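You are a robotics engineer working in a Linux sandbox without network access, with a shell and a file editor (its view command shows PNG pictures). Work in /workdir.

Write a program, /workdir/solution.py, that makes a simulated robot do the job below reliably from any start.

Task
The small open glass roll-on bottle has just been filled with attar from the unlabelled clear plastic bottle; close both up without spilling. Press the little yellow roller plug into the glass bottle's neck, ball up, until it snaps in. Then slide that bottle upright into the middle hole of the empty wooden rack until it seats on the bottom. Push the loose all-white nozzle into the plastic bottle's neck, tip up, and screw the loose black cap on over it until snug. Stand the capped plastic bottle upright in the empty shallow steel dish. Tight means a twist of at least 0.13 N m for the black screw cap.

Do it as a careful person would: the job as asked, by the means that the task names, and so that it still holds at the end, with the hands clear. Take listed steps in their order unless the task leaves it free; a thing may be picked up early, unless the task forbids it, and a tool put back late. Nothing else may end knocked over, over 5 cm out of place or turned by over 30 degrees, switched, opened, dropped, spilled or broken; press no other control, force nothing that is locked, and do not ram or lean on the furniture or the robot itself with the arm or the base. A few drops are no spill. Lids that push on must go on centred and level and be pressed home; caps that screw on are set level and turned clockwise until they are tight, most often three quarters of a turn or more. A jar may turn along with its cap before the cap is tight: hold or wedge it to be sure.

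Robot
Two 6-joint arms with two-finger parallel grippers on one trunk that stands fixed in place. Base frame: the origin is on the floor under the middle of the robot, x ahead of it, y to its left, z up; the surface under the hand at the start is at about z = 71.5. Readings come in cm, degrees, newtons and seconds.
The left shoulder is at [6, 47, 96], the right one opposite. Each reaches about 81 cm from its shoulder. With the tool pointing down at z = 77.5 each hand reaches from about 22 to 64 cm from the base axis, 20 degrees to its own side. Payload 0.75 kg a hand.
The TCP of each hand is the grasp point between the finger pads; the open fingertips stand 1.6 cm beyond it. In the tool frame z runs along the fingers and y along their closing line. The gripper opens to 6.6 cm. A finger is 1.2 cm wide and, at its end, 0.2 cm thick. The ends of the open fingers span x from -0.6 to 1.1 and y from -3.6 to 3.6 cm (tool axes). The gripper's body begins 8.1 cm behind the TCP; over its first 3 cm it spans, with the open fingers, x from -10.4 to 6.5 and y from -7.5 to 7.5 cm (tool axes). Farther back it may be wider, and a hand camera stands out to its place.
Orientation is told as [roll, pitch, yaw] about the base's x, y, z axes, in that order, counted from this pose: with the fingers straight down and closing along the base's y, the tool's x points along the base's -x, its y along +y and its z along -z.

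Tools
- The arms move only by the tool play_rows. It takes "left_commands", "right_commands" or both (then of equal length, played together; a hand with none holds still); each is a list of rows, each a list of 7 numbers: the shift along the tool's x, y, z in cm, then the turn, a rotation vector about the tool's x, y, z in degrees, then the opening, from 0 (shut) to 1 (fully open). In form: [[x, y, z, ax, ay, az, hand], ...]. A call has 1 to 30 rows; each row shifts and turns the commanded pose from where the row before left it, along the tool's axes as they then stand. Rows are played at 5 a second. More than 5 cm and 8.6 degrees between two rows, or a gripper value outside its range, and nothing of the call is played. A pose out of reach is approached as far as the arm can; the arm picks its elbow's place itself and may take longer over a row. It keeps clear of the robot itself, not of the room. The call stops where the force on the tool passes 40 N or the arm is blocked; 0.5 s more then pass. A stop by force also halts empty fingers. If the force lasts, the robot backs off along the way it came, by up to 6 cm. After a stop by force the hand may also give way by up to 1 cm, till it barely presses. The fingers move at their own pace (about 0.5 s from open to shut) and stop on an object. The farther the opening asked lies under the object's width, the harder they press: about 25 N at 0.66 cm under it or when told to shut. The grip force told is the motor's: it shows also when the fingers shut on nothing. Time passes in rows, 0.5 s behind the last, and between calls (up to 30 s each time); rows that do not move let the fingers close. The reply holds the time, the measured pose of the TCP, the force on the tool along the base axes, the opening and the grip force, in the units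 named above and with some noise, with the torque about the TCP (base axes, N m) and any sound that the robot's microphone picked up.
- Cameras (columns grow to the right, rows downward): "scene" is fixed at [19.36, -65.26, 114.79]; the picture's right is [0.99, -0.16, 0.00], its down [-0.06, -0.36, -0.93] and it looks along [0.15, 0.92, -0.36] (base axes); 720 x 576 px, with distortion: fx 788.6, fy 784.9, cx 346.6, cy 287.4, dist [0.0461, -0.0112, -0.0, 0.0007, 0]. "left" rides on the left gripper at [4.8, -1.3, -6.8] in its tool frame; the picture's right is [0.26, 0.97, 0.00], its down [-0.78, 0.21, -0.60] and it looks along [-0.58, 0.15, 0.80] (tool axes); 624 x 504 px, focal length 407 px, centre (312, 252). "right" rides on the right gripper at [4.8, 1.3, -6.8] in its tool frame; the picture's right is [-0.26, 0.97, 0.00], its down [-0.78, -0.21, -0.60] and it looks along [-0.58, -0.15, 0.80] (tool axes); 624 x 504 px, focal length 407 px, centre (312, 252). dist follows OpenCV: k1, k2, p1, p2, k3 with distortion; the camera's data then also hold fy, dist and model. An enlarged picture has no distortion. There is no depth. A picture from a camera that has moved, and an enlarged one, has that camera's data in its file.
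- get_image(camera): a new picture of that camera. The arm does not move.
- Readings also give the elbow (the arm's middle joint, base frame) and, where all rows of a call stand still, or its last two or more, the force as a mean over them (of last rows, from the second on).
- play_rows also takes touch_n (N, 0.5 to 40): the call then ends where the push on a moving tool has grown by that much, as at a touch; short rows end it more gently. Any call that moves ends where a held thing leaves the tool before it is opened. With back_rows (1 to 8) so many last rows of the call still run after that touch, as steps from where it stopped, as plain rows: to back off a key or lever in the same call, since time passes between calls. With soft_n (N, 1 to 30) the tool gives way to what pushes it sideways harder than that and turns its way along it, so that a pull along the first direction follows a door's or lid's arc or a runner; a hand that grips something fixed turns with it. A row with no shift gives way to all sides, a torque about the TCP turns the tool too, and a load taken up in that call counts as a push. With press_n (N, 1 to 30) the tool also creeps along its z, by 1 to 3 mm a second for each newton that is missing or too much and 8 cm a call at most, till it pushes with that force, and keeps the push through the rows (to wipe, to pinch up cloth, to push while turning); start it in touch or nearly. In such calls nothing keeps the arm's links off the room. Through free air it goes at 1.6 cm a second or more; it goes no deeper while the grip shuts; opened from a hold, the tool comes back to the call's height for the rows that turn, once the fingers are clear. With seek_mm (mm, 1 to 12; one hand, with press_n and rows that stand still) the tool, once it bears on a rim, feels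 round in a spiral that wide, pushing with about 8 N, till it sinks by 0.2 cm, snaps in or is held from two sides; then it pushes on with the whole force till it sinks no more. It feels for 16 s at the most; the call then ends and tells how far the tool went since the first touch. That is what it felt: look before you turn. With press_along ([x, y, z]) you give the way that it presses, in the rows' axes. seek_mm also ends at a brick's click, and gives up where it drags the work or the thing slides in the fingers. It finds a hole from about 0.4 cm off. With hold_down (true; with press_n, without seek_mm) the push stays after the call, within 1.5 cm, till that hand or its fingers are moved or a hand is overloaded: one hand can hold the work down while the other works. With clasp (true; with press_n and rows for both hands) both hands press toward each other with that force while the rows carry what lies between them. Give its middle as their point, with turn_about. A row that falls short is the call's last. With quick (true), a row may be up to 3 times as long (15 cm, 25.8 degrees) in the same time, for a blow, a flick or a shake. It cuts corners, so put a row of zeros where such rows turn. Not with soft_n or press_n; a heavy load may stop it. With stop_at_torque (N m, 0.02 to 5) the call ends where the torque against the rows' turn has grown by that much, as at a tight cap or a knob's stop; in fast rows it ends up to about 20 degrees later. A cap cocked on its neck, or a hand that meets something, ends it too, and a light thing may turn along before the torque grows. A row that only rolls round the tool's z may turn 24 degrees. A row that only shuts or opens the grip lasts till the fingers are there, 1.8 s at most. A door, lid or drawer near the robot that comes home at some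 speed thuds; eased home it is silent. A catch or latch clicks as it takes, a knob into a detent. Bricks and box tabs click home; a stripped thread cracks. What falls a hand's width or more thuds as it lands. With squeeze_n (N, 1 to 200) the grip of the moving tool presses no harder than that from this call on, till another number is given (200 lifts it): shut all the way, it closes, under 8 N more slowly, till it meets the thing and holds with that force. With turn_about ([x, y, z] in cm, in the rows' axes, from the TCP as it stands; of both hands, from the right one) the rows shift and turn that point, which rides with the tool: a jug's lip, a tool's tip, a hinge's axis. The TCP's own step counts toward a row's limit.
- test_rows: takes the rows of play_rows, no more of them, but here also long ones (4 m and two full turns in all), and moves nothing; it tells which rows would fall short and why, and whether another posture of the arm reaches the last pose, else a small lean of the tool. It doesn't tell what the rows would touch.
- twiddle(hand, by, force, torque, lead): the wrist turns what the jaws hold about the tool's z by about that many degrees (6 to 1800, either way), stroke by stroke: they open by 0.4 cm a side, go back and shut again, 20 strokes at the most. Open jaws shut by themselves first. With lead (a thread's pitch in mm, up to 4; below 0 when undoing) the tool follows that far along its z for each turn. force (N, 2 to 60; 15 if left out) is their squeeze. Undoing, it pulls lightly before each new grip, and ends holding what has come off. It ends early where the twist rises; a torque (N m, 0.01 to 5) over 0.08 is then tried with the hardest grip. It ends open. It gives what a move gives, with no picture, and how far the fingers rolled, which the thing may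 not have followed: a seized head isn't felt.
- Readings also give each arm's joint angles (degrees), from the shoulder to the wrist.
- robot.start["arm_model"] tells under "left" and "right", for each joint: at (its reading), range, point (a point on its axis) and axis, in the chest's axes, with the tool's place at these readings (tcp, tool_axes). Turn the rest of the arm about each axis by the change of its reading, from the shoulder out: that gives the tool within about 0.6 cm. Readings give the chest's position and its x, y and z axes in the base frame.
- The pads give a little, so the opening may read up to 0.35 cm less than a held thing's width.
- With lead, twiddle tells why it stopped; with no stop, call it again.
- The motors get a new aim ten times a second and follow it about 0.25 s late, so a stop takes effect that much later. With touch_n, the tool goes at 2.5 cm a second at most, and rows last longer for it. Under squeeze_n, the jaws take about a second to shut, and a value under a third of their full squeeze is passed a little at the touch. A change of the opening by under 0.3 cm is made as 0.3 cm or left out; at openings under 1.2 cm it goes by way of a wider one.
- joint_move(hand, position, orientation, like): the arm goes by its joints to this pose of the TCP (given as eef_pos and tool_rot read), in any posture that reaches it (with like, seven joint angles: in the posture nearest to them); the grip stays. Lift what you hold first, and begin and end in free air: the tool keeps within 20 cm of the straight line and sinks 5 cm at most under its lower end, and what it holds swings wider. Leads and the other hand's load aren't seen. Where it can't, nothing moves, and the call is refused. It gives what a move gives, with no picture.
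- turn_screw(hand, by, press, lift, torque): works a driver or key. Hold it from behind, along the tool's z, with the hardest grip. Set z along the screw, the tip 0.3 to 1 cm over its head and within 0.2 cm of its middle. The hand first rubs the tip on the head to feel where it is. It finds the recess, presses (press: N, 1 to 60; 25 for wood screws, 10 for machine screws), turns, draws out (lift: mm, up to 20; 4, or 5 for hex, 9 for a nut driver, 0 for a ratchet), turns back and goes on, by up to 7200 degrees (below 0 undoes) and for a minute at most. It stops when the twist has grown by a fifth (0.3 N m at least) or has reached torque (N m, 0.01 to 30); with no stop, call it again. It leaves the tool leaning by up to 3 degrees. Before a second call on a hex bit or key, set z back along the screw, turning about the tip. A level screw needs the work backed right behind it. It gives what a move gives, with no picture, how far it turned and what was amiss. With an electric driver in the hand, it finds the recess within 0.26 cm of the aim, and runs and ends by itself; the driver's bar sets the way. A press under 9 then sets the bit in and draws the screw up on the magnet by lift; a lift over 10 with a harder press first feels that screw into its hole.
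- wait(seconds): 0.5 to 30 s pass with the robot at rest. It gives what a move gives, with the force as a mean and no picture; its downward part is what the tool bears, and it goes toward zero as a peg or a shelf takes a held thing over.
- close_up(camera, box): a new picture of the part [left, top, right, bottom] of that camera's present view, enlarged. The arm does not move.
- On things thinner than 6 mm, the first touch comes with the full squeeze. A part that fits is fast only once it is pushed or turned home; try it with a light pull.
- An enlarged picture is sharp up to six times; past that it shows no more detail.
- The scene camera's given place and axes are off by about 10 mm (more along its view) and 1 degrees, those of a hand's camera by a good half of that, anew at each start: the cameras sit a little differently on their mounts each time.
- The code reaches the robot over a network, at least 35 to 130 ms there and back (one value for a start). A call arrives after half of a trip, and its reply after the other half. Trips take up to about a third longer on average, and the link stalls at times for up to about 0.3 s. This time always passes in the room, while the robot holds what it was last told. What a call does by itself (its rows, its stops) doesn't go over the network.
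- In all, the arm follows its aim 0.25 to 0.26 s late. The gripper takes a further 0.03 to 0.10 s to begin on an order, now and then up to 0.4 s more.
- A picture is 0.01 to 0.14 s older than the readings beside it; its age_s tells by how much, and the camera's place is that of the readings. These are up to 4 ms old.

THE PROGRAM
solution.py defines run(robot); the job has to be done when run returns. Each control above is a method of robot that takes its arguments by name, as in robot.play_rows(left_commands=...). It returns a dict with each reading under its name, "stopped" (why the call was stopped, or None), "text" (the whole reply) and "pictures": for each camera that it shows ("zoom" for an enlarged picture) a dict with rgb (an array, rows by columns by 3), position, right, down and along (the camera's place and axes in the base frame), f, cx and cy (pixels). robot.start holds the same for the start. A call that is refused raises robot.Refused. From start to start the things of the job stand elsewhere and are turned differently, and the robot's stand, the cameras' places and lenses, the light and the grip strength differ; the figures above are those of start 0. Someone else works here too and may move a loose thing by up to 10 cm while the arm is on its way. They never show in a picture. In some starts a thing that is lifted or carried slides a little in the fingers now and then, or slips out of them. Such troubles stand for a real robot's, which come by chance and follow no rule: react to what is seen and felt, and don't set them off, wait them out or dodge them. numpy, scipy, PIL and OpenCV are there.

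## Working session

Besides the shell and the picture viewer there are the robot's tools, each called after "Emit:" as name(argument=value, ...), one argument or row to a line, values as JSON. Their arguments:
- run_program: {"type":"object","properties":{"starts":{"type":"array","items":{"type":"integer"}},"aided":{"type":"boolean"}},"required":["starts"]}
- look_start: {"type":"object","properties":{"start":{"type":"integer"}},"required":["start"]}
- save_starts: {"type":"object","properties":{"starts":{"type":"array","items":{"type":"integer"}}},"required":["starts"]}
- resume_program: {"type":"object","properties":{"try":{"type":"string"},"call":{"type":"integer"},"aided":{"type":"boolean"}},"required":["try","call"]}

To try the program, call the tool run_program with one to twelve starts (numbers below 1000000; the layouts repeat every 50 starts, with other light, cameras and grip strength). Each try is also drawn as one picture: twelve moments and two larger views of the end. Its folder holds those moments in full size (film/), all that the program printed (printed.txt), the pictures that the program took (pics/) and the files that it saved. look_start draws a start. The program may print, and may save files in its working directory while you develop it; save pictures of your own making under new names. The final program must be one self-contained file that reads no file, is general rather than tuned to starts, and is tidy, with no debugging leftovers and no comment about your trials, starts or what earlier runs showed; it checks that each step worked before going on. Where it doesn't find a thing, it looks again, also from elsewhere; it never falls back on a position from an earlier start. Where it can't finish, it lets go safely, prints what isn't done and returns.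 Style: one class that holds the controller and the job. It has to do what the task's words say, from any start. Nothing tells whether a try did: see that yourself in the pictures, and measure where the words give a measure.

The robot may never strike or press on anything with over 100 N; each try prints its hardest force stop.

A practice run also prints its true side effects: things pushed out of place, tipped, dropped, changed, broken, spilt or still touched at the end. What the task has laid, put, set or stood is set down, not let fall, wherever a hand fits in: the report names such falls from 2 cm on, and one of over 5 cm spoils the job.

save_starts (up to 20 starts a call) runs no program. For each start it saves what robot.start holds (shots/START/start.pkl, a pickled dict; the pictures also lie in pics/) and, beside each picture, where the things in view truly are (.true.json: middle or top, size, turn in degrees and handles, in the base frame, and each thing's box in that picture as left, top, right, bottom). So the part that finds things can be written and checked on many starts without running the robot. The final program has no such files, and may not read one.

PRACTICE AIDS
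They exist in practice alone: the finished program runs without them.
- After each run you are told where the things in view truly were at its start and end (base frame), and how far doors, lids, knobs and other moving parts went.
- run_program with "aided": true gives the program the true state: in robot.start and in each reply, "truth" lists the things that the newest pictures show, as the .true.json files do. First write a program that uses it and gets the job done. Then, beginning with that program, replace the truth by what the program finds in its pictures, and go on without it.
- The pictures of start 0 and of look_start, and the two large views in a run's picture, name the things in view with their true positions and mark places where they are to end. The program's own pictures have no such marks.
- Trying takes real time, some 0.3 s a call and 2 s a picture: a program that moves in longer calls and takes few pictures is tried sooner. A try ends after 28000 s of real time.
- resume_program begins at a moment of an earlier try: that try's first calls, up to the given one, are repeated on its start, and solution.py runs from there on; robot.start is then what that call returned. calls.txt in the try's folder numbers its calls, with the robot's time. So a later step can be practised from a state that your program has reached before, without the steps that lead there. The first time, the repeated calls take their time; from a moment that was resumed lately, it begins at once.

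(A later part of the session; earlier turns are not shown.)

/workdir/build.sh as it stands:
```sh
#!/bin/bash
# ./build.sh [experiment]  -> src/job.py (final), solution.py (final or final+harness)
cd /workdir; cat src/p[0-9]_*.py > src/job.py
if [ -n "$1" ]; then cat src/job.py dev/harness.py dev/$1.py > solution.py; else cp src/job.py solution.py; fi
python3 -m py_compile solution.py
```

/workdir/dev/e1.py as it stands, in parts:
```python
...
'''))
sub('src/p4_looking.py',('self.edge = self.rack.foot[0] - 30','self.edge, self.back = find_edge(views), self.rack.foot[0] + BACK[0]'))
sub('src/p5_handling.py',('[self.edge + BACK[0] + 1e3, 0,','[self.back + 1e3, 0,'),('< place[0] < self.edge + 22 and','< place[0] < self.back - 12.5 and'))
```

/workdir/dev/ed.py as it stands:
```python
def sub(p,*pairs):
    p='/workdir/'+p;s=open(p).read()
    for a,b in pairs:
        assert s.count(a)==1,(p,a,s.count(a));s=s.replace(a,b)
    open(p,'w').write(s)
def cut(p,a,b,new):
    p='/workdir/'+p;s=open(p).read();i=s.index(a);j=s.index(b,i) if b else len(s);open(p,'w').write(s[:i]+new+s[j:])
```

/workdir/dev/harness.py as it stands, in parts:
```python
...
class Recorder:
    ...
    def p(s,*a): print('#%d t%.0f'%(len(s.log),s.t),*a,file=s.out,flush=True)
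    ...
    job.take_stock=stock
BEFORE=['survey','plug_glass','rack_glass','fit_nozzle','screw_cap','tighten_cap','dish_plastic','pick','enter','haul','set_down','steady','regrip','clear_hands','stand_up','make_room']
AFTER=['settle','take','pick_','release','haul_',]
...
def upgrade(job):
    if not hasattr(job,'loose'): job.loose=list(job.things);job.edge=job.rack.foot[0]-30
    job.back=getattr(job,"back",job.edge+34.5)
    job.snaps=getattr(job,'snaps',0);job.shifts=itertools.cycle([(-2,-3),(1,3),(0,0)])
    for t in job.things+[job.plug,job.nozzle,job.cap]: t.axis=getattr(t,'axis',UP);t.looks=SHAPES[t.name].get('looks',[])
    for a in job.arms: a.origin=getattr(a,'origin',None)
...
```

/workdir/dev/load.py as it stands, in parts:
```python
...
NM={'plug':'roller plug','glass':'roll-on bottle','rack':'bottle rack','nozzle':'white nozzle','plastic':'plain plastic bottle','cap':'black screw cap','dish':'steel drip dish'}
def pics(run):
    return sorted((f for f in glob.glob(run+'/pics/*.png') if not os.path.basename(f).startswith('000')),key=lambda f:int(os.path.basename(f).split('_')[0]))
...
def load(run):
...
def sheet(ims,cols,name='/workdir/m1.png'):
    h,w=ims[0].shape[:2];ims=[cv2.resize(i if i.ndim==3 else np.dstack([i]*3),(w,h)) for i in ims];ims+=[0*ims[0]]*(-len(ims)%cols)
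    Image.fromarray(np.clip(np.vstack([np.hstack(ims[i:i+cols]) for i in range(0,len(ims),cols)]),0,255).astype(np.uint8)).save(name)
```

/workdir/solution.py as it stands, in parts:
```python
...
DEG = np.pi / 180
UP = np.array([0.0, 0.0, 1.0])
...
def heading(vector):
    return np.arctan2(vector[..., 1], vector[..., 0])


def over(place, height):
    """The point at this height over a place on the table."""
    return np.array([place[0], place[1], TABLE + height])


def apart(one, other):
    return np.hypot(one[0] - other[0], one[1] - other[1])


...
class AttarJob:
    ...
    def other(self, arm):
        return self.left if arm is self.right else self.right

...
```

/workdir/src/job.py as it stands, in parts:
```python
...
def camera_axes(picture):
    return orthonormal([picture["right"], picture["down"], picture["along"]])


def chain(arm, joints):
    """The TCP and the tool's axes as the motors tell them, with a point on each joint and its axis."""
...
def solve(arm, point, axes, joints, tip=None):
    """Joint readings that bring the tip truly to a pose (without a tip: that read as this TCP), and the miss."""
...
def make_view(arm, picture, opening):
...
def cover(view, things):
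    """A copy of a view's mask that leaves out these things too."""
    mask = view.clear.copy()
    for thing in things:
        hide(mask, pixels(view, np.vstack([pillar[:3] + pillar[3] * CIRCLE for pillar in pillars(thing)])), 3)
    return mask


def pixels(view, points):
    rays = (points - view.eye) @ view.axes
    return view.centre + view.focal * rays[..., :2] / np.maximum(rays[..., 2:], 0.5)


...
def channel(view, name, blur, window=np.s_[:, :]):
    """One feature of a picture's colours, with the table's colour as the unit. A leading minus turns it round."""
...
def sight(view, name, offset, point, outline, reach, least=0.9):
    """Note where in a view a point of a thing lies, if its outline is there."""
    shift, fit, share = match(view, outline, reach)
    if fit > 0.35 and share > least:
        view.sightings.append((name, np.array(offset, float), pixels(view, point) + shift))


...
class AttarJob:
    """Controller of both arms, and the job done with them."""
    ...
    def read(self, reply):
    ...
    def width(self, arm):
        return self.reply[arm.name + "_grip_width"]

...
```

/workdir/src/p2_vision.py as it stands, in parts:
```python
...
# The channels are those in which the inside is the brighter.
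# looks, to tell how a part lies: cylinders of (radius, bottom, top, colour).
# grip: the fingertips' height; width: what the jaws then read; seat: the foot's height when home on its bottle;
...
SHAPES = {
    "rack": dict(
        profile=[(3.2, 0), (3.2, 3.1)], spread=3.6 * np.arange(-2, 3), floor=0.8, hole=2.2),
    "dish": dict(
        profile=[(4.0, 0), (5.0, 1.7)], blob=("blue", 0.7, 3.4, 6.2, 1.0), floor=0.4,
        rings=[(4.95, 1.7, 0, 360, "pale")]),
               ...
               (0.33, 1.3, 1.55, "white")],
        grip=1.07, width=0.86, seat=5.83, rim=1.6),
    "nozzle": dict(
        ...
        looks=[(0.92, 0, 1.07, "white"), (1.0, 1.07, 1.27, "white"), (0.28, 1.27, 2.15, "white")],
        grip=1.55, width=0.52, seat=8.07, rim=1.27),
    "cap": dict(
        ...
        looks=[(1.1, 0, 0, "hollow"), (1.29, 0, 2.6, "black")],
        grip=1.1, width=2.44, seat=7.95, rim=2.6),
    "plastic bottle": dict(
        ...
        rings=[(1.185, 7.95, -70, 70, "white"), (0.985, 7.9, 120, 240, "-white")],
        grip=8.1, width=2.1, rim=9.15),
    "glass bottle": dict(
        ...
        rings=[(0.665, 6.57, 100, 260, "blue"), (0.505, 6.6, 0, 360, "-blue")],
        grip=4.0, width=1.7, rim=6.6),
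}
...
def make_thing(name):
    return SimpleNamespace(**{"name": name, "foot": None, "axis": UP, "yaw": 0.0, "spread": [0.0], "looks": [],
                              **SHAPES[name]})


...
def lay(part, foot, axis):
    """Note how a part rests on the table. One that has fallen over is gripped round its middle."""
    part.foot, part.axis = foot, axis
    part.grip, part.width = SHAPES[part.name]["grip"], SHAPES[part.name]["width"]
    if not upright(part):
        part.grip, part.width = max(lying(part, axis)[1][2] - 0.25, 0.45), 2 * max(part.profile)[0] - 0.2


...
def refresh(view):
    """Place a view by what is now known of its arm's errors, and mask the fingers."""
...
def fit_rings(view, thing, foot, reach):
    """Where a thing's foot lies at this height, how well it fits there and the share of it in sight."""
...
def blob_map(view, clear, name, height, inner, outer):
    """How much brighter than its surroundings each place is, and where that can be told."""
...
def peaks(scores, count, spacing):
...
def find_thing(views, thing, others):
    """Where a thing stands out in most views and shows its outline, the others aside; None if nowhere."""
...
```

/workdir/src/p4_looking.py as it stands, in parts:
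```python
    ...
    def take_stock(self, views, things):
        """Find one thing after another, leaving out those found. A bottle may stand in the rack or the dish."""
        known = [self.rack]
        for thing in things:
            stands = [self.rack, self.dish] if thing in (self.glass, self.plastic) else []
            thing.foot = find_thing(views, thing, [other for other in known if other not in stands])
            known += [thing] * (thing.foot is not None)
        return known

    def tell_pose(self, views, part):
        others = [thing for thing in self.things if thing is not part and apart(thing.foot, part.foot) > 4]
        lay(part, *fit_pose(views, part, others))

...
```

```bash
cd /workdir; awk '/^def channel/,/^def ring_outline/' src/p2_vision.py; awk '/^def cover/,/^def pixels/' src/p2_vision.py;  awk '/^def find_thing/,0' src/p2_vision.py | head -120; cat dev/load.py; ls dev
```

```text
def channel(view, name, blur, window=np.s_[:, :]):
    """One feature of a picture's colours, with the table's colour as the unit. A leading minus turns it round."""
    if name.startswith("-"):
        return -channel(view, name[1:], blur, window)
    rgb = cv2.GaussianBlur(view.rgb[window].astype(np.float32), (0, 0), blur)
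    red, green, blue = np.moveaxis(rgb / view.wood, -1, 0)
    return {"blue": lambda: blue, "green": lambda: green, "black": lambda: blue - 2 * red,
            "yellow": lambda: 2 * green - red - blue, "pale": lambda: 3 * (blue - red) / (red + blue + 0.2),
            "white": lambda: np.maximum(rgb.min(2) - 150, 0) / 50}[name]()


# ---------------------------------------------------------------- outlines
# An outline is a list of strokes: (points along a line, channel), brighter on the left as the camera sees it.


def ring_outline(view, rings, foot):
def cover(view, things):
    """A copy of a view's mask that leaves out these things too."""
    mask = view.clear.copy()
    for thing in things:
        hide(mask, pixels(view, np.vstack([pillar[:3] + pillar[3] * CIRCLE for pillar in pillars(thing)])), 3)
    return mask


def pixels(view, points):
def find_thing(views, thing, others):
    """Where a thing stands out in most views and shows its outline, the others aside; None if nowhere."""
    votes, count = [], 2
    for view in views:
        scores, seen = blob_map(view, cover(view, others), *thing.blob[:4])
        votes.append(np.clip(scores / thing.blob[4], 0, 1))
        count = count + seen
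    best, most = None, 0.04
    for place, score in peaks(cv2.blur((np.sum(votes, axis=0) - np.max(votes, axis=0)) / count, (3, 3)), 3, 3.0):
        found = [fit_rings(view, thing, over(place, 0), 0.8) for view in views]
        found = sorted(([*foot, fit] for foot, fit, share in found if share > 0.6), key=lambda row: -row[3])
        if len(found) > 1:
            *foot, fit = np.median(found[:len(found) // 2 + 1], axis=0)
            if score * fit > most:
                best, most = np.array(foot), score * fit
    return best


def colours(view):
    """For each colour of the small parts, a picture that is 1 where it shows and -1 where it doesn't."""
    white, yellow, black, hollow = (np.clip((channel(view, name, 0.7) - level) / span, -1, 1) for name, level, span in (
        ("pale", 0.25, 0.2), ("yellow", 0.3, 0.2), ("black", -0.5, 0.2), ("-green", -0.15, 0.05)))
    return dict(white=white, yellow=yellow, black=black, hollow=black + np.maximum(2 * hollow, -0.5))


def fit_pose(views, thing, others):
    """The place under a part's middle and the axis with which its looks explain the views best."""
    cell, size, reach = 0.07, 48, 22
    steps = cell * np.arange(-size - reach, size + reach + 1)
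    grid, plans = thing.foot + np.stack(np.meshgrid(steps, steps, 0), -1)[:, :, 0], []
    for view in views:
        places = pixels(view, grid)
        seen = sample(cover(view, others), places)
        if sample(view.clear, places).mean() > 0.8 and apart(view.eye, thing.foot) < view.eye[2] - TABLE:
            plans.append((view.eye - thing.foot, {name: sample(image, places) * seen
                                                  for name, image in colours(view).items()}))
    best = 0.0, thing.foot, UP
    for tilt in np.array([0, 80, 90, 100, 115, 130, 145, 180]) * DEG:
        for turn in np.arange(0, 360, 10 if np.sin(tilt) > 0.1 else 360) * DEG:
            axis, scores = rotation(UP * turn) @ [np.sin(tilt), 0, np.cos(tilt)], np.zeros((2 * reach + 1,) * 2)
            rims = lying(thing, axis)[0]
            for eye, plan in plans:
                shadows = eye[:2] + (rims[..., :2] - eye[:2]) * eye[2] / (eye[2] - rims[..., 2:])
                stencil = np.full((2 * size + 1,) * 2, -1, np.float32)
                for i in np.argsort(rims.mean(1) @ eye):
                    corners = cv2.convexHull(np.rint(16 * (shadows[i] / cell + size)).astype(np.int32))
                    cv2.fillConvexPoly(stencil, corners, int(i), shift=4)
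                for name in {look[3] for look in thing.looks}:
                    mask = np.isin(stencil, [i for i, look in enumerate(thing.looks) if look[3] == name])
                    scores += cv2.matchTemplate(plan[name], mask.astype(np.float32), cv2.TM_CCORR)
            if scores.max() > best[0]:
                best = scores.max(), grid[size:, size:][np.unravel_index(scores.argmax(), scores.shape)], axis
    return best[1:]


# ---------------------------------------------------------------- calibration


def sight(view, name, offset, point, outline, reach, least=0.9):
    """Note where in a view a point of a thing lies, if its outline is there."""
    shift, fit, share = match(view, outline, reach)
    if fit > 0.35 and share > least:
        view.sightings.append((name, np.array(offset, float), pixels(view, point) + shift))


def sight_holes(view, rack, middles, reach):
    for along, middle in zip(rack.spread, middles):
        outline = hole_outline(rack, middle, heading(middles[-1] - middles[0]))
        sight(view, rack.name, [along, 0, height_of(rack)], middle, outline, reach, 0.65)


def sight_fingers(views, reach):
    """The fingers stand still in an arm's views, so a blend of the views shows them on a plain ground."""
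    blend = SimpleNamespace(**vars(views[0]))
    blend.rgb, blend.clear = np.percentile([view.rgb for view in views], 70, axis=0), np.ones_like(blend.clear)
    for side in (-1, 1):
        tip = finger_corners(blend, side, blend.arm.errors)[1]
        sight(blend, "finger", [0, side, 0], tip, finger_outline(blend, side), reach)


def calibrate(arms, views, things):
    """Fit the arms' errors and the things' places to all sightings. Returns the miss that few exceed, in pixels."""
    count = len(arms) * len(ERRORS)
    first = np.concatenate([arm.errors / ERRORS for arm in arms] + [np.r_[t.foot[:2], t.yaw] for t in things])

    def misses(values):
        for arm, errors in zip(arms, values[:count].reshape(len(arms), -1)):
            arm.errors = errors * ERRORS
        for thing, place in zip(things, values[count:].reshape(-1, 3)):
            thing.foot, thing.yaw = over(place, 0), place[2]
        frames = {thing.name: (thing.foot, rotation(UP * thing.yaw)) for thing in things}
        found = [values[:count], 0.1 * (values - first)[count:]]
        for view in filter(lambda view: view.sightings, views):
            view.eye, view.axes = camera_pose(view.arm, view.joints, view.arm.errors, view.torques)
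            points = [finger_corners(view, offset[1], view.arm.errors)[1] if name == "finger"
                      else frames[name][0] + frames[name][1] @ offset for name, offset, _ in view.sightings]
            found.append((pixels(view, np.array(points)) - [pixel for _, _, pixel in view.sightings]).ravel() / 0.5)
        return np.concatenate(found)

    values = first
    for _ in range(12):
        now = misses(values)
        slopes = np.array([misses(values + nudge) - now for nudge in 1e-5 * np.eye(len(values))]).T / 1e-5
        weights = 1 / (1 + (now / max(2.0, 4 * np.median(np.abs(now[len(values):])))) ** 2)
        weights[:len(values)] = 1
        step = np.linalg.solve(slopes.T * weights @ slopes, -slopes.T * weights @ now)
        values = values + step
        if np.abs(step).max() < 0.02:
            break
    left = misses(values)[len(values):]
    for view in views:
        refresh(view)
    return 0.5 * np.percentile(np.abs(left), 90)
import sys,pickle,glob,os,time; sys.path.insert(0,'/workdir/src')
import job as J
from job import *
from PIL import Image
np.set_printoptions(precision=2,suppress=True,linewidth=200)
NM={'plug':'roller plug','glass':'roll-on bottle','rack':'bottle rack','nozzle':'white nozzle','plastic':'plain plastic bottle','cap':'black screw cap','dish':'steel drip dish'}
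def pics(run):
    return sorted((f for f in glob.glob(run+'/pics/*.png') if not os.path.basename(f).startswith('000')),key=lambda f:int(os.path.basename(f).split('_')[0]))
class Replay:
    """answers calls from a recorded log, in order; only pictures are taken at face value"""
    class Refused(Exception): pass
    def __init__(s,run):
        D=pickle.load(open(run+'/log.pkl','rb'));s.start=D['start'];s.log=D['log'];F=iter(pics(run));s.T={t['name']:t for t in s.start.get('truth',[])};s.T0=dict(s.T)
        for n,kw,r in s.log:
            for c,p in (r or {}).get('pictures',{}).items(): p['file']=next(F)
            for t in (r or {}).get('truth',[]): s.T0.setdefault(t['name'],t)
    def c(s,n): return np.array(s.T0[NM[n]]['centre'])
def load(run):
    R=Replay(run);job=AttarJob(R);V=[]
    for i,(n,kw,r) in enumerate(R.log):
        if r is None: continue
        for t in r.get('truth',[]): R.T[t['name']]=t
        if 'time' in r: last=r
        if n in('get_image','close_up') and kw['camera']!='scene':
            job.read(last);arm=getattr(job,kw['camera']);p=dict(list(r['pictures'].values())[0]);p['rgb']=np.array(Image.open(p['file']))
            axes=camera_axes(p)@arm.sight.T;arm.joints=solve(arm,chain(arm,arm.joints)[0],axes,arm.joints)[0]
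            v=make_view(arm,p,job.width(arm));v.file=p['file'];v.kind=n;v.T=dict(R.T);v.call=i+1;V.append(v)
    return R,job,V
RUNS=sorted(glob.glob('/workdir/runs/028_*'))
def sheet(ims,cols,name='/workdir/m1.png'):
    h,w=ims[0].shape[:2];ims=[cv2.resize(i if i.ndim==3 else np.dstack([i]*3),(w,h)) for i in ims];ims+=[0*ims[0]]*(-len(ims)%cols)
    Image.fromarray(np.clip(np.vstack([np.hstack(ims[i:i+cols]) for i in range(0,len(ims),cols)]),0,255).astype(np.uint8)).save(name)
__pycache__
a1.py
a10.py
a2.py
a3.py
a4.py
a5.py
a6.py
a7.py
a8.py
a9.py
b1.py
cal.py
cal_0.pkl
cal_2.pkl
e1.py
e2.py
ed.py
ends.py
ent.py
ex.py
fall.py
final_v1.py
final_v2.py
harness.py
lib.py
load.py
mot.py
plan.py
plan_new.txt
plan_new2.txt
plan_old.txt
sites.py
sites2.py
t1.py
t10.py
t11.py
t12.py
t14.py
t15.py
t16.py
t17.py
t18.py
t19.py
t2.py
t20.py
t21.py
t22.py
t23.py
t24.py
t25.py
t26.py
t27.py
t28.py
t29.py
t3.py
t30.py
t31.py
t32.py
t33.py
t34.py
t35.py
t36.py
t4.py
t5.py
t6.py
t7.py
t8.py
t9.py
truepose.py
u1.py
u2.py
u3.py
u4.py
vis.py
wid.py
x_a.py
x_b.py
x_c.py
x_d.py
x_e.py
x_f.py
x_g.py
x_h.py
x_i.py
x_j.py
x_survey.py
```

```bash
cd /workdir; ./build.sh; cd dev; cat > resurvey.py <<'EOF'
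# collect the re-surveys (24 views in a row) of logged runs: views, job state, truth
from load import *
def surveys(run):
    D=pickle.load(open(run+'/log.pkl','rb'));log=D['log'];F=pics(run)
    keys=[(i,c) for i,(n,kw,r) in enumerate(log) if r for c in r['pictures']]
    files=dict(zip(keys[::-1],F[::-1]));st=sorted(D['states'].items());T={};out=[]
    job=AttarJob(SimpleNamespace(start=D['start']));start=[k for k,(n,b) in st if n=='survey' and k>5]
    for k in start:
        vars(job).update(pickle.loads(D['states'][k][1]))
        if all(a.origin is None for a in job.arms): continue
        V=[];T={}
        for i,(n,kw,r) in enumerate(log):
            if r is None: continue
            for t in r.get('truth',[]): T[t['name']]=t
            if 'time' in r: last=r
            if i>=k and n=='get_image':
                for a in job.arms: a.load=None
                job.read(last);arm=getattr(job,kw['camera']);p=dict(r['pictures'][arm.name]);p['rgb']=np.array(Image.open(files[i,arm.name]))
                arm.joints=solve(arm,chain(arm,arm.joints)[0],camera_axes(p)@arm.sight.T,arm.joints)[0];V.append(make_view(arm,p,job.width(arm)))
                if len(V)==23+(job.rack in job.loose): break
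        else: continue
        yield k,job,V,{n:T[NM[n]] for n in NM if NM[n] in T}
if __name__=='__main__':
    k,job,V,T=next(surveys('/workdir/runs/078_start373'));t=job.plug;c=np.array(T['plug']['centre']);ims=[]
    for v in V:
        u=pixels(v,c+[.2,-.15,0]).astype(int)
        if 40<u[0]<584 and 40<u[1]<464:
            w=np.s_[u[1]-40:u[1]+40,u[0]-40:u[0]+40];m=cover(v,[job.rack])[w]
            ims.append(np.vstack([cv2.resize(x,(160,160),interpolation=cv2.INTER_CUBIC) for x in (v.rgb[w]*(.6+.4*m[...,None]),np.dstack([128+150*channel(v,'yellow',.7,w)]*3))]))
    sheet(ims,9)
EOF
python3 resurvey.py
```

```text
(no output)
```

View /workdir/m1.png

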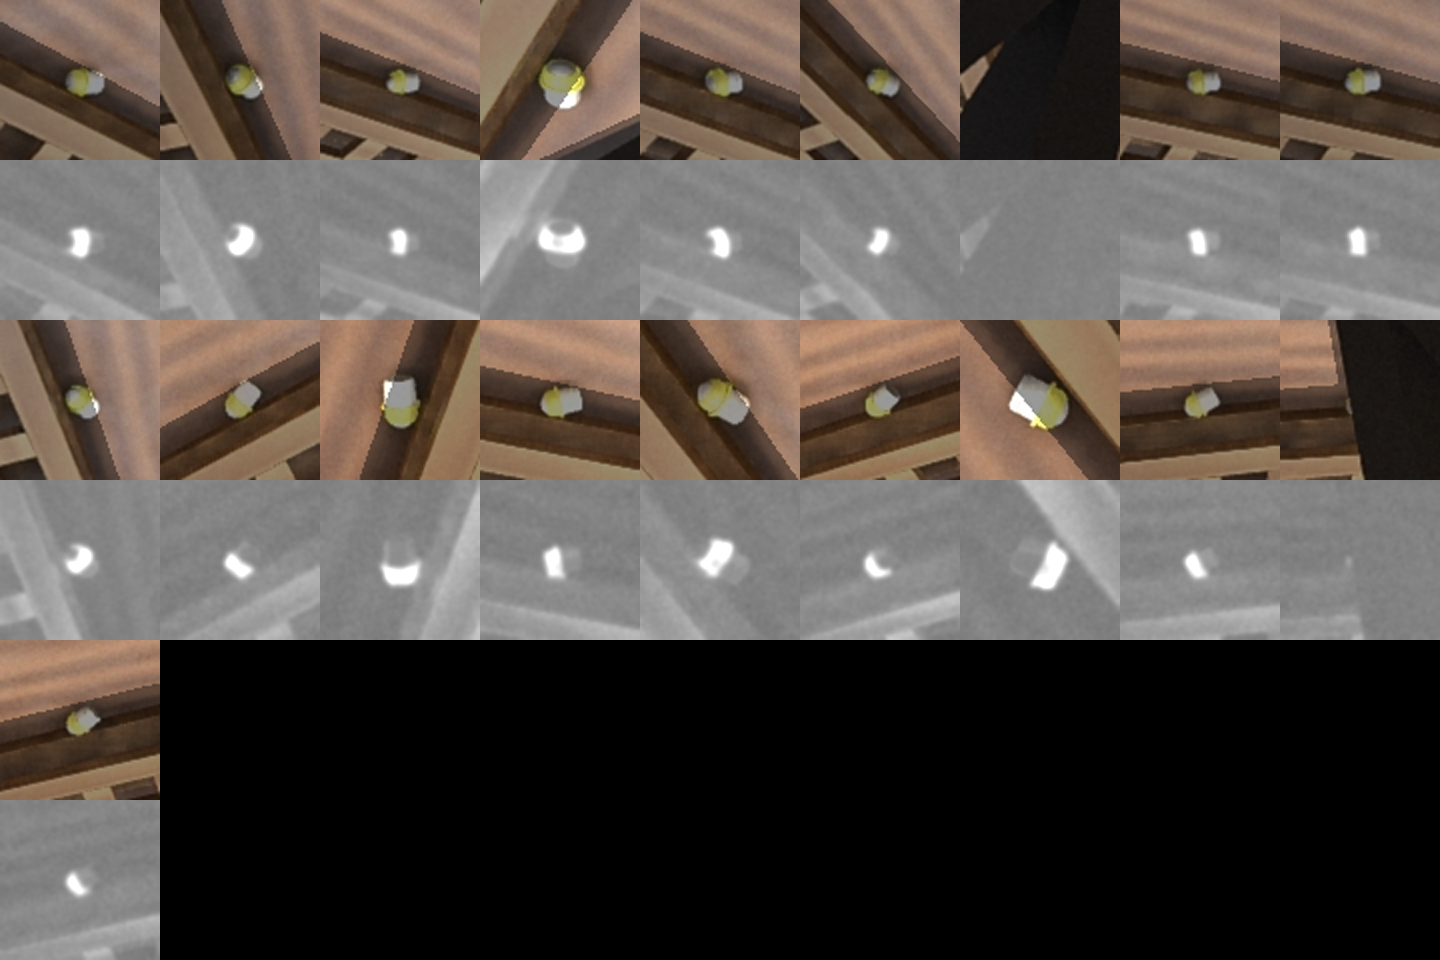

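```bash
cd /workdir/dev; python3 - <<'EOF'
from ed import sub
sub('src/p2_vision.py',
("""# looks, to tell how""","""# shows_at: the stands that can't be taken for it, so that it can be searched for right at them, or in them.
# looks, to tell how"""),
("""        grip=1.07, width=0.86, seat=5.83, rim=1.6),""","""        shows_at=("rack", "dish"), grip=1.07, width=0.86, seat=5.83, rim=1.6),"""),
("""        grip=1.55, width=0.52,""","""        shows_at=("rack",), grip=1.55, width=0.52,"""),
("""        grip=1.1, width=2.44,""","""        shows_at=("dish",), grip=1.1, width=2.44,"""),
("""        grip=8.1, width=2.1,""","""        shows_at=("rack", "dish"), grip=8.1, width=2.1,"""),
("""        grip=4.0, width=1.7,""","""        shows_at=("rack", "dish"), grip=4.0, width=1.7,"""),
("""                              **SHAPES[name]})""","""                              "shows_at": (), **SHAPES[name]})"""),
('''            "yellow": lambda: 2 * green - red - blue, "pale": lambda: 3 * (blue - red) / (red + blue + 0.2),
''','''            "yellow": lambda: (2 * green - red - blue) * (blue < 3 * red),
            "pale": lambda: 3 * (blue - red) / (red + blue + 0.2),
'''))
sub('src/p4_looking.py',
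('''        """Find one thing after another, leaving out those found. A bottle may stand in the rack or the dish."""''','''        """Find one thing after another, leaving out those found."""'''),
("""            stands = [self.rack, self.dish] if thing in (self.glass, self.plastic) else []
            thing.foot = find_thing(views, thing, [other for other in known if other not in stands])
""","""            thing.foot = find_thing(views, thing, [other for other in known if other.name not in thing.shows_at])
"""),
("""        others = [thing for thing in self.things if thing is not part and apart(thing.foot, part.foot) > 4]
""","""        others = [thing for thing in self.things if thing.name not in part.shows_at and apart(thing.foot, part.foot) > 4]
"""))
sub('dev/harness.py',("t.looks=SHAPES[t.name].get('looks',[])","t.looks=SHAPES[t.name].get('looks',[]);t.shows_at=SHAPES[t.name].get('shows_at',())"))
EOF
cd ..; ./build.sh; awk 'length>120' solution.py; cd dev; cat > margin.py <<'EOF'
from resurvey import *
def cands(views,thing,others):
    votes,count=[],2
    for view in views:
        scores,seen=blob_map(view,cover(view,others),*thing.blob[:4]);votes.append(np.clip(scores/thing.blob[4],0,1));count=count+seen
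    out=[]
    for place,score in peaks(cv2.blur((np.sum(votes,axis=0)-np.max(votes,axis=0))/count,(3,3)),3,3.0):
        found=[fit_rings(view,thing,over(place,0),0.8) for view in views]
        found=sorted(([*foot,fit] for foot,fit,share in found if share>0.6),key=lambda row:-row[3])
        if len(found)>1:
            *foot,fit=np.median(found[:len(found)//2+1],axis=0);out.append((score*fit,np.array(foot)))
    return out
def report(tag,job,V,T,pose):
    for t in job.things: t.shows_at=SHAPES[t.name].get('shows_at',())
    s=tag;known=[job.rack,job.dish]
    for n in ('plug','nozzle','cap'):
        t=getattr(job,n)
        if t not in job.loose: continue
        c=np.array(T[n]['centre']);C=cands(V,t,[o for o in known if o.name not in t.shows_at]);known.append(t)
        good=[x for x in C if apart(x[1],c)<1.6];bad=max([x for x in C if apart(x[1],c)>=1.6] or [(0,job.rack.foot)],key=lambda x:x[0])
        s+=' | %s/%d %.2f false %.3f%s'%(n[:4],T[n]['tilt'],good[0][0] if good else 0,bad[0],(bad[1]-job.rack.foot)[:2].round(0) if bad[0]>.025 else '')
        if good: t.foot=good[0][1]
        if good and pose and T[n]['tilt']>20: job.tell_pose(V,t);s+=' pose %s %.0f/%.0f'%((t.foot-c)[:2],np.arccos(t.axis[2])/DEG,heading(t.axis)/DEG);lay(t,t.foot,UP)
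    print(s,flush=True)
for run in sorted(sum((glob.glob('/workdir/runs/%s*'%b) for b in sys.argv[2:]),[])):
    if not os.path.exists(run+'/log.pkl'): continue
    if sys.argv[1]=='re':
        for k,job,V,T in itertools.islice(surveys(run),2): report('%s #%d'%(run[-12:],k),job,V,T,True)
    else:
        R,job,V=load(run);D=pickle.load(open(run+'/log.pkl','rb'));k=[k for k,(n,b) in sorted(D['states'].items()) if n=='plug_glass'][0]
        S=pickle.loads(D['states'][k][1]);V=[v for v in V if v.call<=k][-24:]
        for v in V: v.arm.errors=S[v.arm.name].errors;refresh(v)
        vars(job).update(S);report(run[-12:],job,V,{n:V[-1].T[NM[n]] for n in NM},False)
EOF
time python3 margin.py re 078 04 05 067
```

```text
        others = [thing for thing in self.things if thing.name not in part.shows_at and apart(thing.foot, part.foot) > 4]Traceback (most recent call last):
  File "/workdir/dev/margin.py", line 28, in <module>
    for k,job,V,T in itertools.islice(surveys(run),2): report('%s #%d'%(run[-12:],k),job,V,T,True)
                                                       ~~~~~~^^^^^^^^^^^^^^^^^^^^^^^^^^^^^^^^^^^^^
  File "/workdir/dev/margin.py", line 23, in report
    if good and pose and T[n]['tilt']>20: job.tell_pose(V,t);s+=' pose %s %.0f/%.0f'%((t.foot-c)[:2],np.arccos(t.axis[2])/DEG,heading(t.axis)/DEG);lay(t,t.foot,UP)
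                                          ~~~~~~~~~~~~~^^^^^
  File "/workdir/src/job.py", line 880, in tell_pose
    lay(part, *fit_pose(views, part, others))
               ~~~~~~~~^^^^^^^^^^^^^^^^^^^^^
  File "/workdir/src/job.py", line 539, in fit_pose
    rims = lying(thing, axis)[0]
           ~~~~~^^^^^^^^^^^^^
  File "/workdir/src/job.py", line 288, in lying
    for radius, *ends, _ in part.looks]) @ across.T
                            ^^^^^^^^^^
AttributeError: 'types.SimpleNamespace' object has no attribute 'looks'

real	0m1.529s
user	0m1.486s
sys	0m0.235s
```

```bash
cd /workdir && ls src dev && wc -l src/*.py solution.py && awk 'length>120{print FILENAME": "FNR}' src/p*.py && cat src/p4_looking.py
```

```text
dev:
__pycache__
a1.py
a10.py
a2.py
a3.py
a4.py
a5.py
a6.py
a7.py
a8.py
a9.py
b1.py
cal.py
cal_0.pkl
cal_2.pkl
e1.py
e2.py
ed.py
ends.py
ent.py
ex.py
fall.py
final_v1.py
final_v2.py
harness.py
lib.py
load.py
margin.py
mot.py
plan.py
plan_new.txt
plan_new2.txt
plan_old.txt
resurvey.py
sites.py
sites2.py
t1.py
t10.py
t11.py
t12.py
t14.py
t15.py
t16.py
t17.py
t18.py
t19.py
t2.py
t20.py
t21.py
t22.py
t23.py
t24.py
t25.py
t26.py
t27.py
t28.py
t29.py
t3.py
t30.py
t31.py
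t32.py
t33.py
t34.py
t35.py
t36.py
t4.py
t5.py
t6.py
t7.py
t8.py
t9.py
truepose.py
u1.py
u2.py
u3.py
u4.py
vis.py
wid.py
x_a.py
x_b.py
x_c.py
x_d.py
x_e.py
x_f.py
x_g.py
x_h.py
x_i.py
x_j.py
x_survey.py

src:
job.py
p1_geometry.py
p2_vision.py
p3_control.py
p4_looking.py
p5_handling.py
p6_job.py
  1471 src/job.py
   197 src/p1_geometry.py
   414 src/p2_vision.py
   196 src/p3_control.py
   137 src/p4_looking.py
   393 src/p5_handling.py
   134 src/p6_job.py
  1471 solution.py
  4413 total
src/p4_looking.py: 72

    # ------------------------------------------------------------ looking

    def snapshot(self, arm, point=None, span=None):
        """A picture from the hand at rest; given a point, an enlarged one of so many cm round it."""
        self.rest()
        if point is None:
            picture = self.robot.get_image(camera=arm.name)["pictures"][arm.name]
        else:
            eye, axes = camera_pose(arm, arm.joints, arm.errors)
            ray = (point - eye) @ axes
            half = np.clip(span / 2 * arm.lens[0] / np.linalg.norm(ray) / arm.size[1], 1 / 12, 1 / 2) * arm.size
            middle = np.clip(arm.lens[1:] + arm.lens[0] * ray[:2] / ray[2], half, arm.size - half)
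            box = np.rint(np.r_[middle - half, middle + half]).astype(int).tolist()
            picture = self.robot.close_up(camera=arm.name, box=box)["pictures"]["zoom"]
        arm.joints = solve(arm, chain(arm, arm.joints)[0], camera_axes(picture) @ arm.sight.T, arm.joints)[0]
        return make_view(arm, picture, self.width(arm))

    def overlook(self, arm, place, yaw, lean, height):
        """A picture of a place on the table, with the camera at this height over it. Angles in degrees."""
        axes = attitude(yaw * DEG, lean * DEG)
        ray = axes @ arm.sight @ [0, -0.22, 1]
        eye = over(place, 0) + ray * height / ray[2]
        wrist = eye + axes @ (WRIST - arm.eye) - arm.shoulder
        eye[:2] -= wrist[:2] * max(0.0, 1 - np.sqrt(STRETCH ** 2 - wrist[2] ** 2) / np.hypot(*wrist[:2]))
        self.travel(arm, np.maximum(eye + axes @ (TIP - arm.eye), [SHELF[0] + 0.5, -np.inf, 0]), axes)
        return self.snapshot(arm)

    def find_rack(self, arm):
        """Look from one side after another till the rack's holes show."""
        for place, yaw in (((46, 4), 45), ((46, 8), 90), ((50, 8), 0), ((42, 14), 70), ((42, -10), 20)):
            view = self.overlook(arm, place, yaw, 0, 33)
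            middles = find_holes(view, self.rack)
            if middles is not None:
                self.rack.foot, self.rack.yaw = over(middles[2], 0), heading(middles[-1] - middles[0])
                return view
        raise Trouble("the rack isn't to be seen")

    def survey(self):
        """Look over the table with both hands, each time from other places, and find what is on it.
        Before anything is taken, calibrate too."""
        views, untouched, shift = [], all(arm.origin is None for arm in self.arms), next(self.shifts)
        for arm, other in (self.arms, self.arms[::-1]):
            self.park(other)
            self.grip(arm, FULL_OPENING)
            if not views and self.rack in self.loose:
                views.append(self.find_rack(arm))
            views += [self.overlook(arm, self.rack.foot[:2] + offset + shift, *pose)
                      for offset, *pose in OUTLOOKS[arm.name]]
        if untouched:
            self.learn_errors(views)
            self.edge, self.back = find_edge(views), self.rack.foot[0] + BACK[0]
        elif self.rack in self.loose:
            self.place_rack(views)
        self.take_stock(views, [thing for thing in self.loose if thing is not self.rack])
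        for thing in self.loose:
            if thing.foot is None:
                raise Trouble(f"the {thing.name} isn't to be seen")
        for part in self.loose:
            if part.looks and not untouched:
                self.tell_pose(views, part)

    def take_stock(self, views, things):
        """Find one thing after another, leaving out those found."""
        known = [self.rack]
        for thing in things:
            thing.foot = find_thing(views, thing, [other for other in known if other.name not in thing.shows_at])
            known += [thing] * (thing.foot is not None)
        return known

    def tell_pose(self, views, part):
        others = [thing for thing in self.things if thing.name not in part.shows_at and apart(thing.foot, part.foot) > 4]
        lay(part, *fit_pose(views, part, others))

    def learn_errors(self, views):
        """Calibrate on the rack's holes and the fingers, then on the opaque things as well."""
        own_views = [[view for view in views if view.arm is arm] for arm in self.arms]
        for view in views:
            view.arm.errors = np.zeros(len(ERRORS))
            middles = find_holes(refresh(view), self.rack)
            if middles is not None:
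                sight_holes(view, self.rack, middles, 0.5)
        for own in own_views:
            sight_fingers(own, 1.3)
        calibrate(self.arms, views, [self.rack])
        marks = self.take_stock(views, [self.dish, self.plug, self.nozzle, self.cap])
        for reach in (1.2, 0.4):
            for view in views:
                view.sightings.clear()
                sight_holes(view, self.rack, holes(self.rack), reach)
                for thing in marks[1:]:
                    outline = ring_outline(view, thing.rings, thing.foot)
                    sight(view, thing.name, mark_of(thing), thing.foot + mark_of(thing), outline, reach)
            for own in own_views:
                sight_fingers(own, 0.3)
            miss = calibrate(self.arms, views, marks)
        if miss > 1.0 or min(sum(len(view.sightings) for view in own) for own in own_views) < 30:
            raise Trouble("the pictures don't agree on where the arms are")

    def spot(self, arm, thing, reach, levels=()):
        """Correct a thing's place by up to so many cm, and choose among levels at which it may stand, from an
        enlarged picture. Returns whether it shows there."""
        view = self.snapshot(arm, thing.foot + mark_of(thing), 2 * (thing.rings[0][0] + reach) + 1.5)
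        view.clear = cover(view, [other for other in self.things if top_of(other) > top_of(thing) + 1
                                  and apart(view.eye, other.foot) < apart(view.eye, thing.foot) + 2.5])
        feet = [over(thing.foot, level) for level in levels] or [thing.foot]
        foot, fit, share = max((fit_rings(view, thing, foot, reach) for foot in feet), key=lambda found: found[1])
        if fit < 0.3 or share < 0.2:
            return False
        thing.foot = foot
        return True

    def measure(self, arm, thing, reach, levels=()):
        if not self.spot(arm, thing, reach, levels):
            raise Trouble(f"the {thing.name} isn't where it was")

    def inspect(self, arm, thing):
        """Look from above whether a thing still stands where it stood."""
        self.park(self.other(arm))
        self.grip(arm, FULL_OPENING)
        view = self.overlook(arm, thing.foot, bearing(arm, thing.foot) / DEG, 0, 26)
        if thing is self.rack:
            self.place_rack([view], 0.2)
        else:
            self.measure(arm, thing, 1.2)

    def place_rack(self, views, tolerance=0.0):
        """Correct the rack's place by those of its holes that show in these views."""
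        feet = []
        for view in views:
            sight_holes(view, self.rack, holes(self.rack), 0.7)
            feet += [trace_back(view, pixel, TABLE + offset[2]) - rotation(UP * self.rack.yaw) @ offset
                     for _, offset, pixel in view.sightings]
        if len(feet) < 2:
            raise Trouble("the rack isn't where it was")
        if apart(np.median(feet, axis=0), self.rack.foot) > tolerance:
            self.rack.foot = np.median(feet, axis=0)
```

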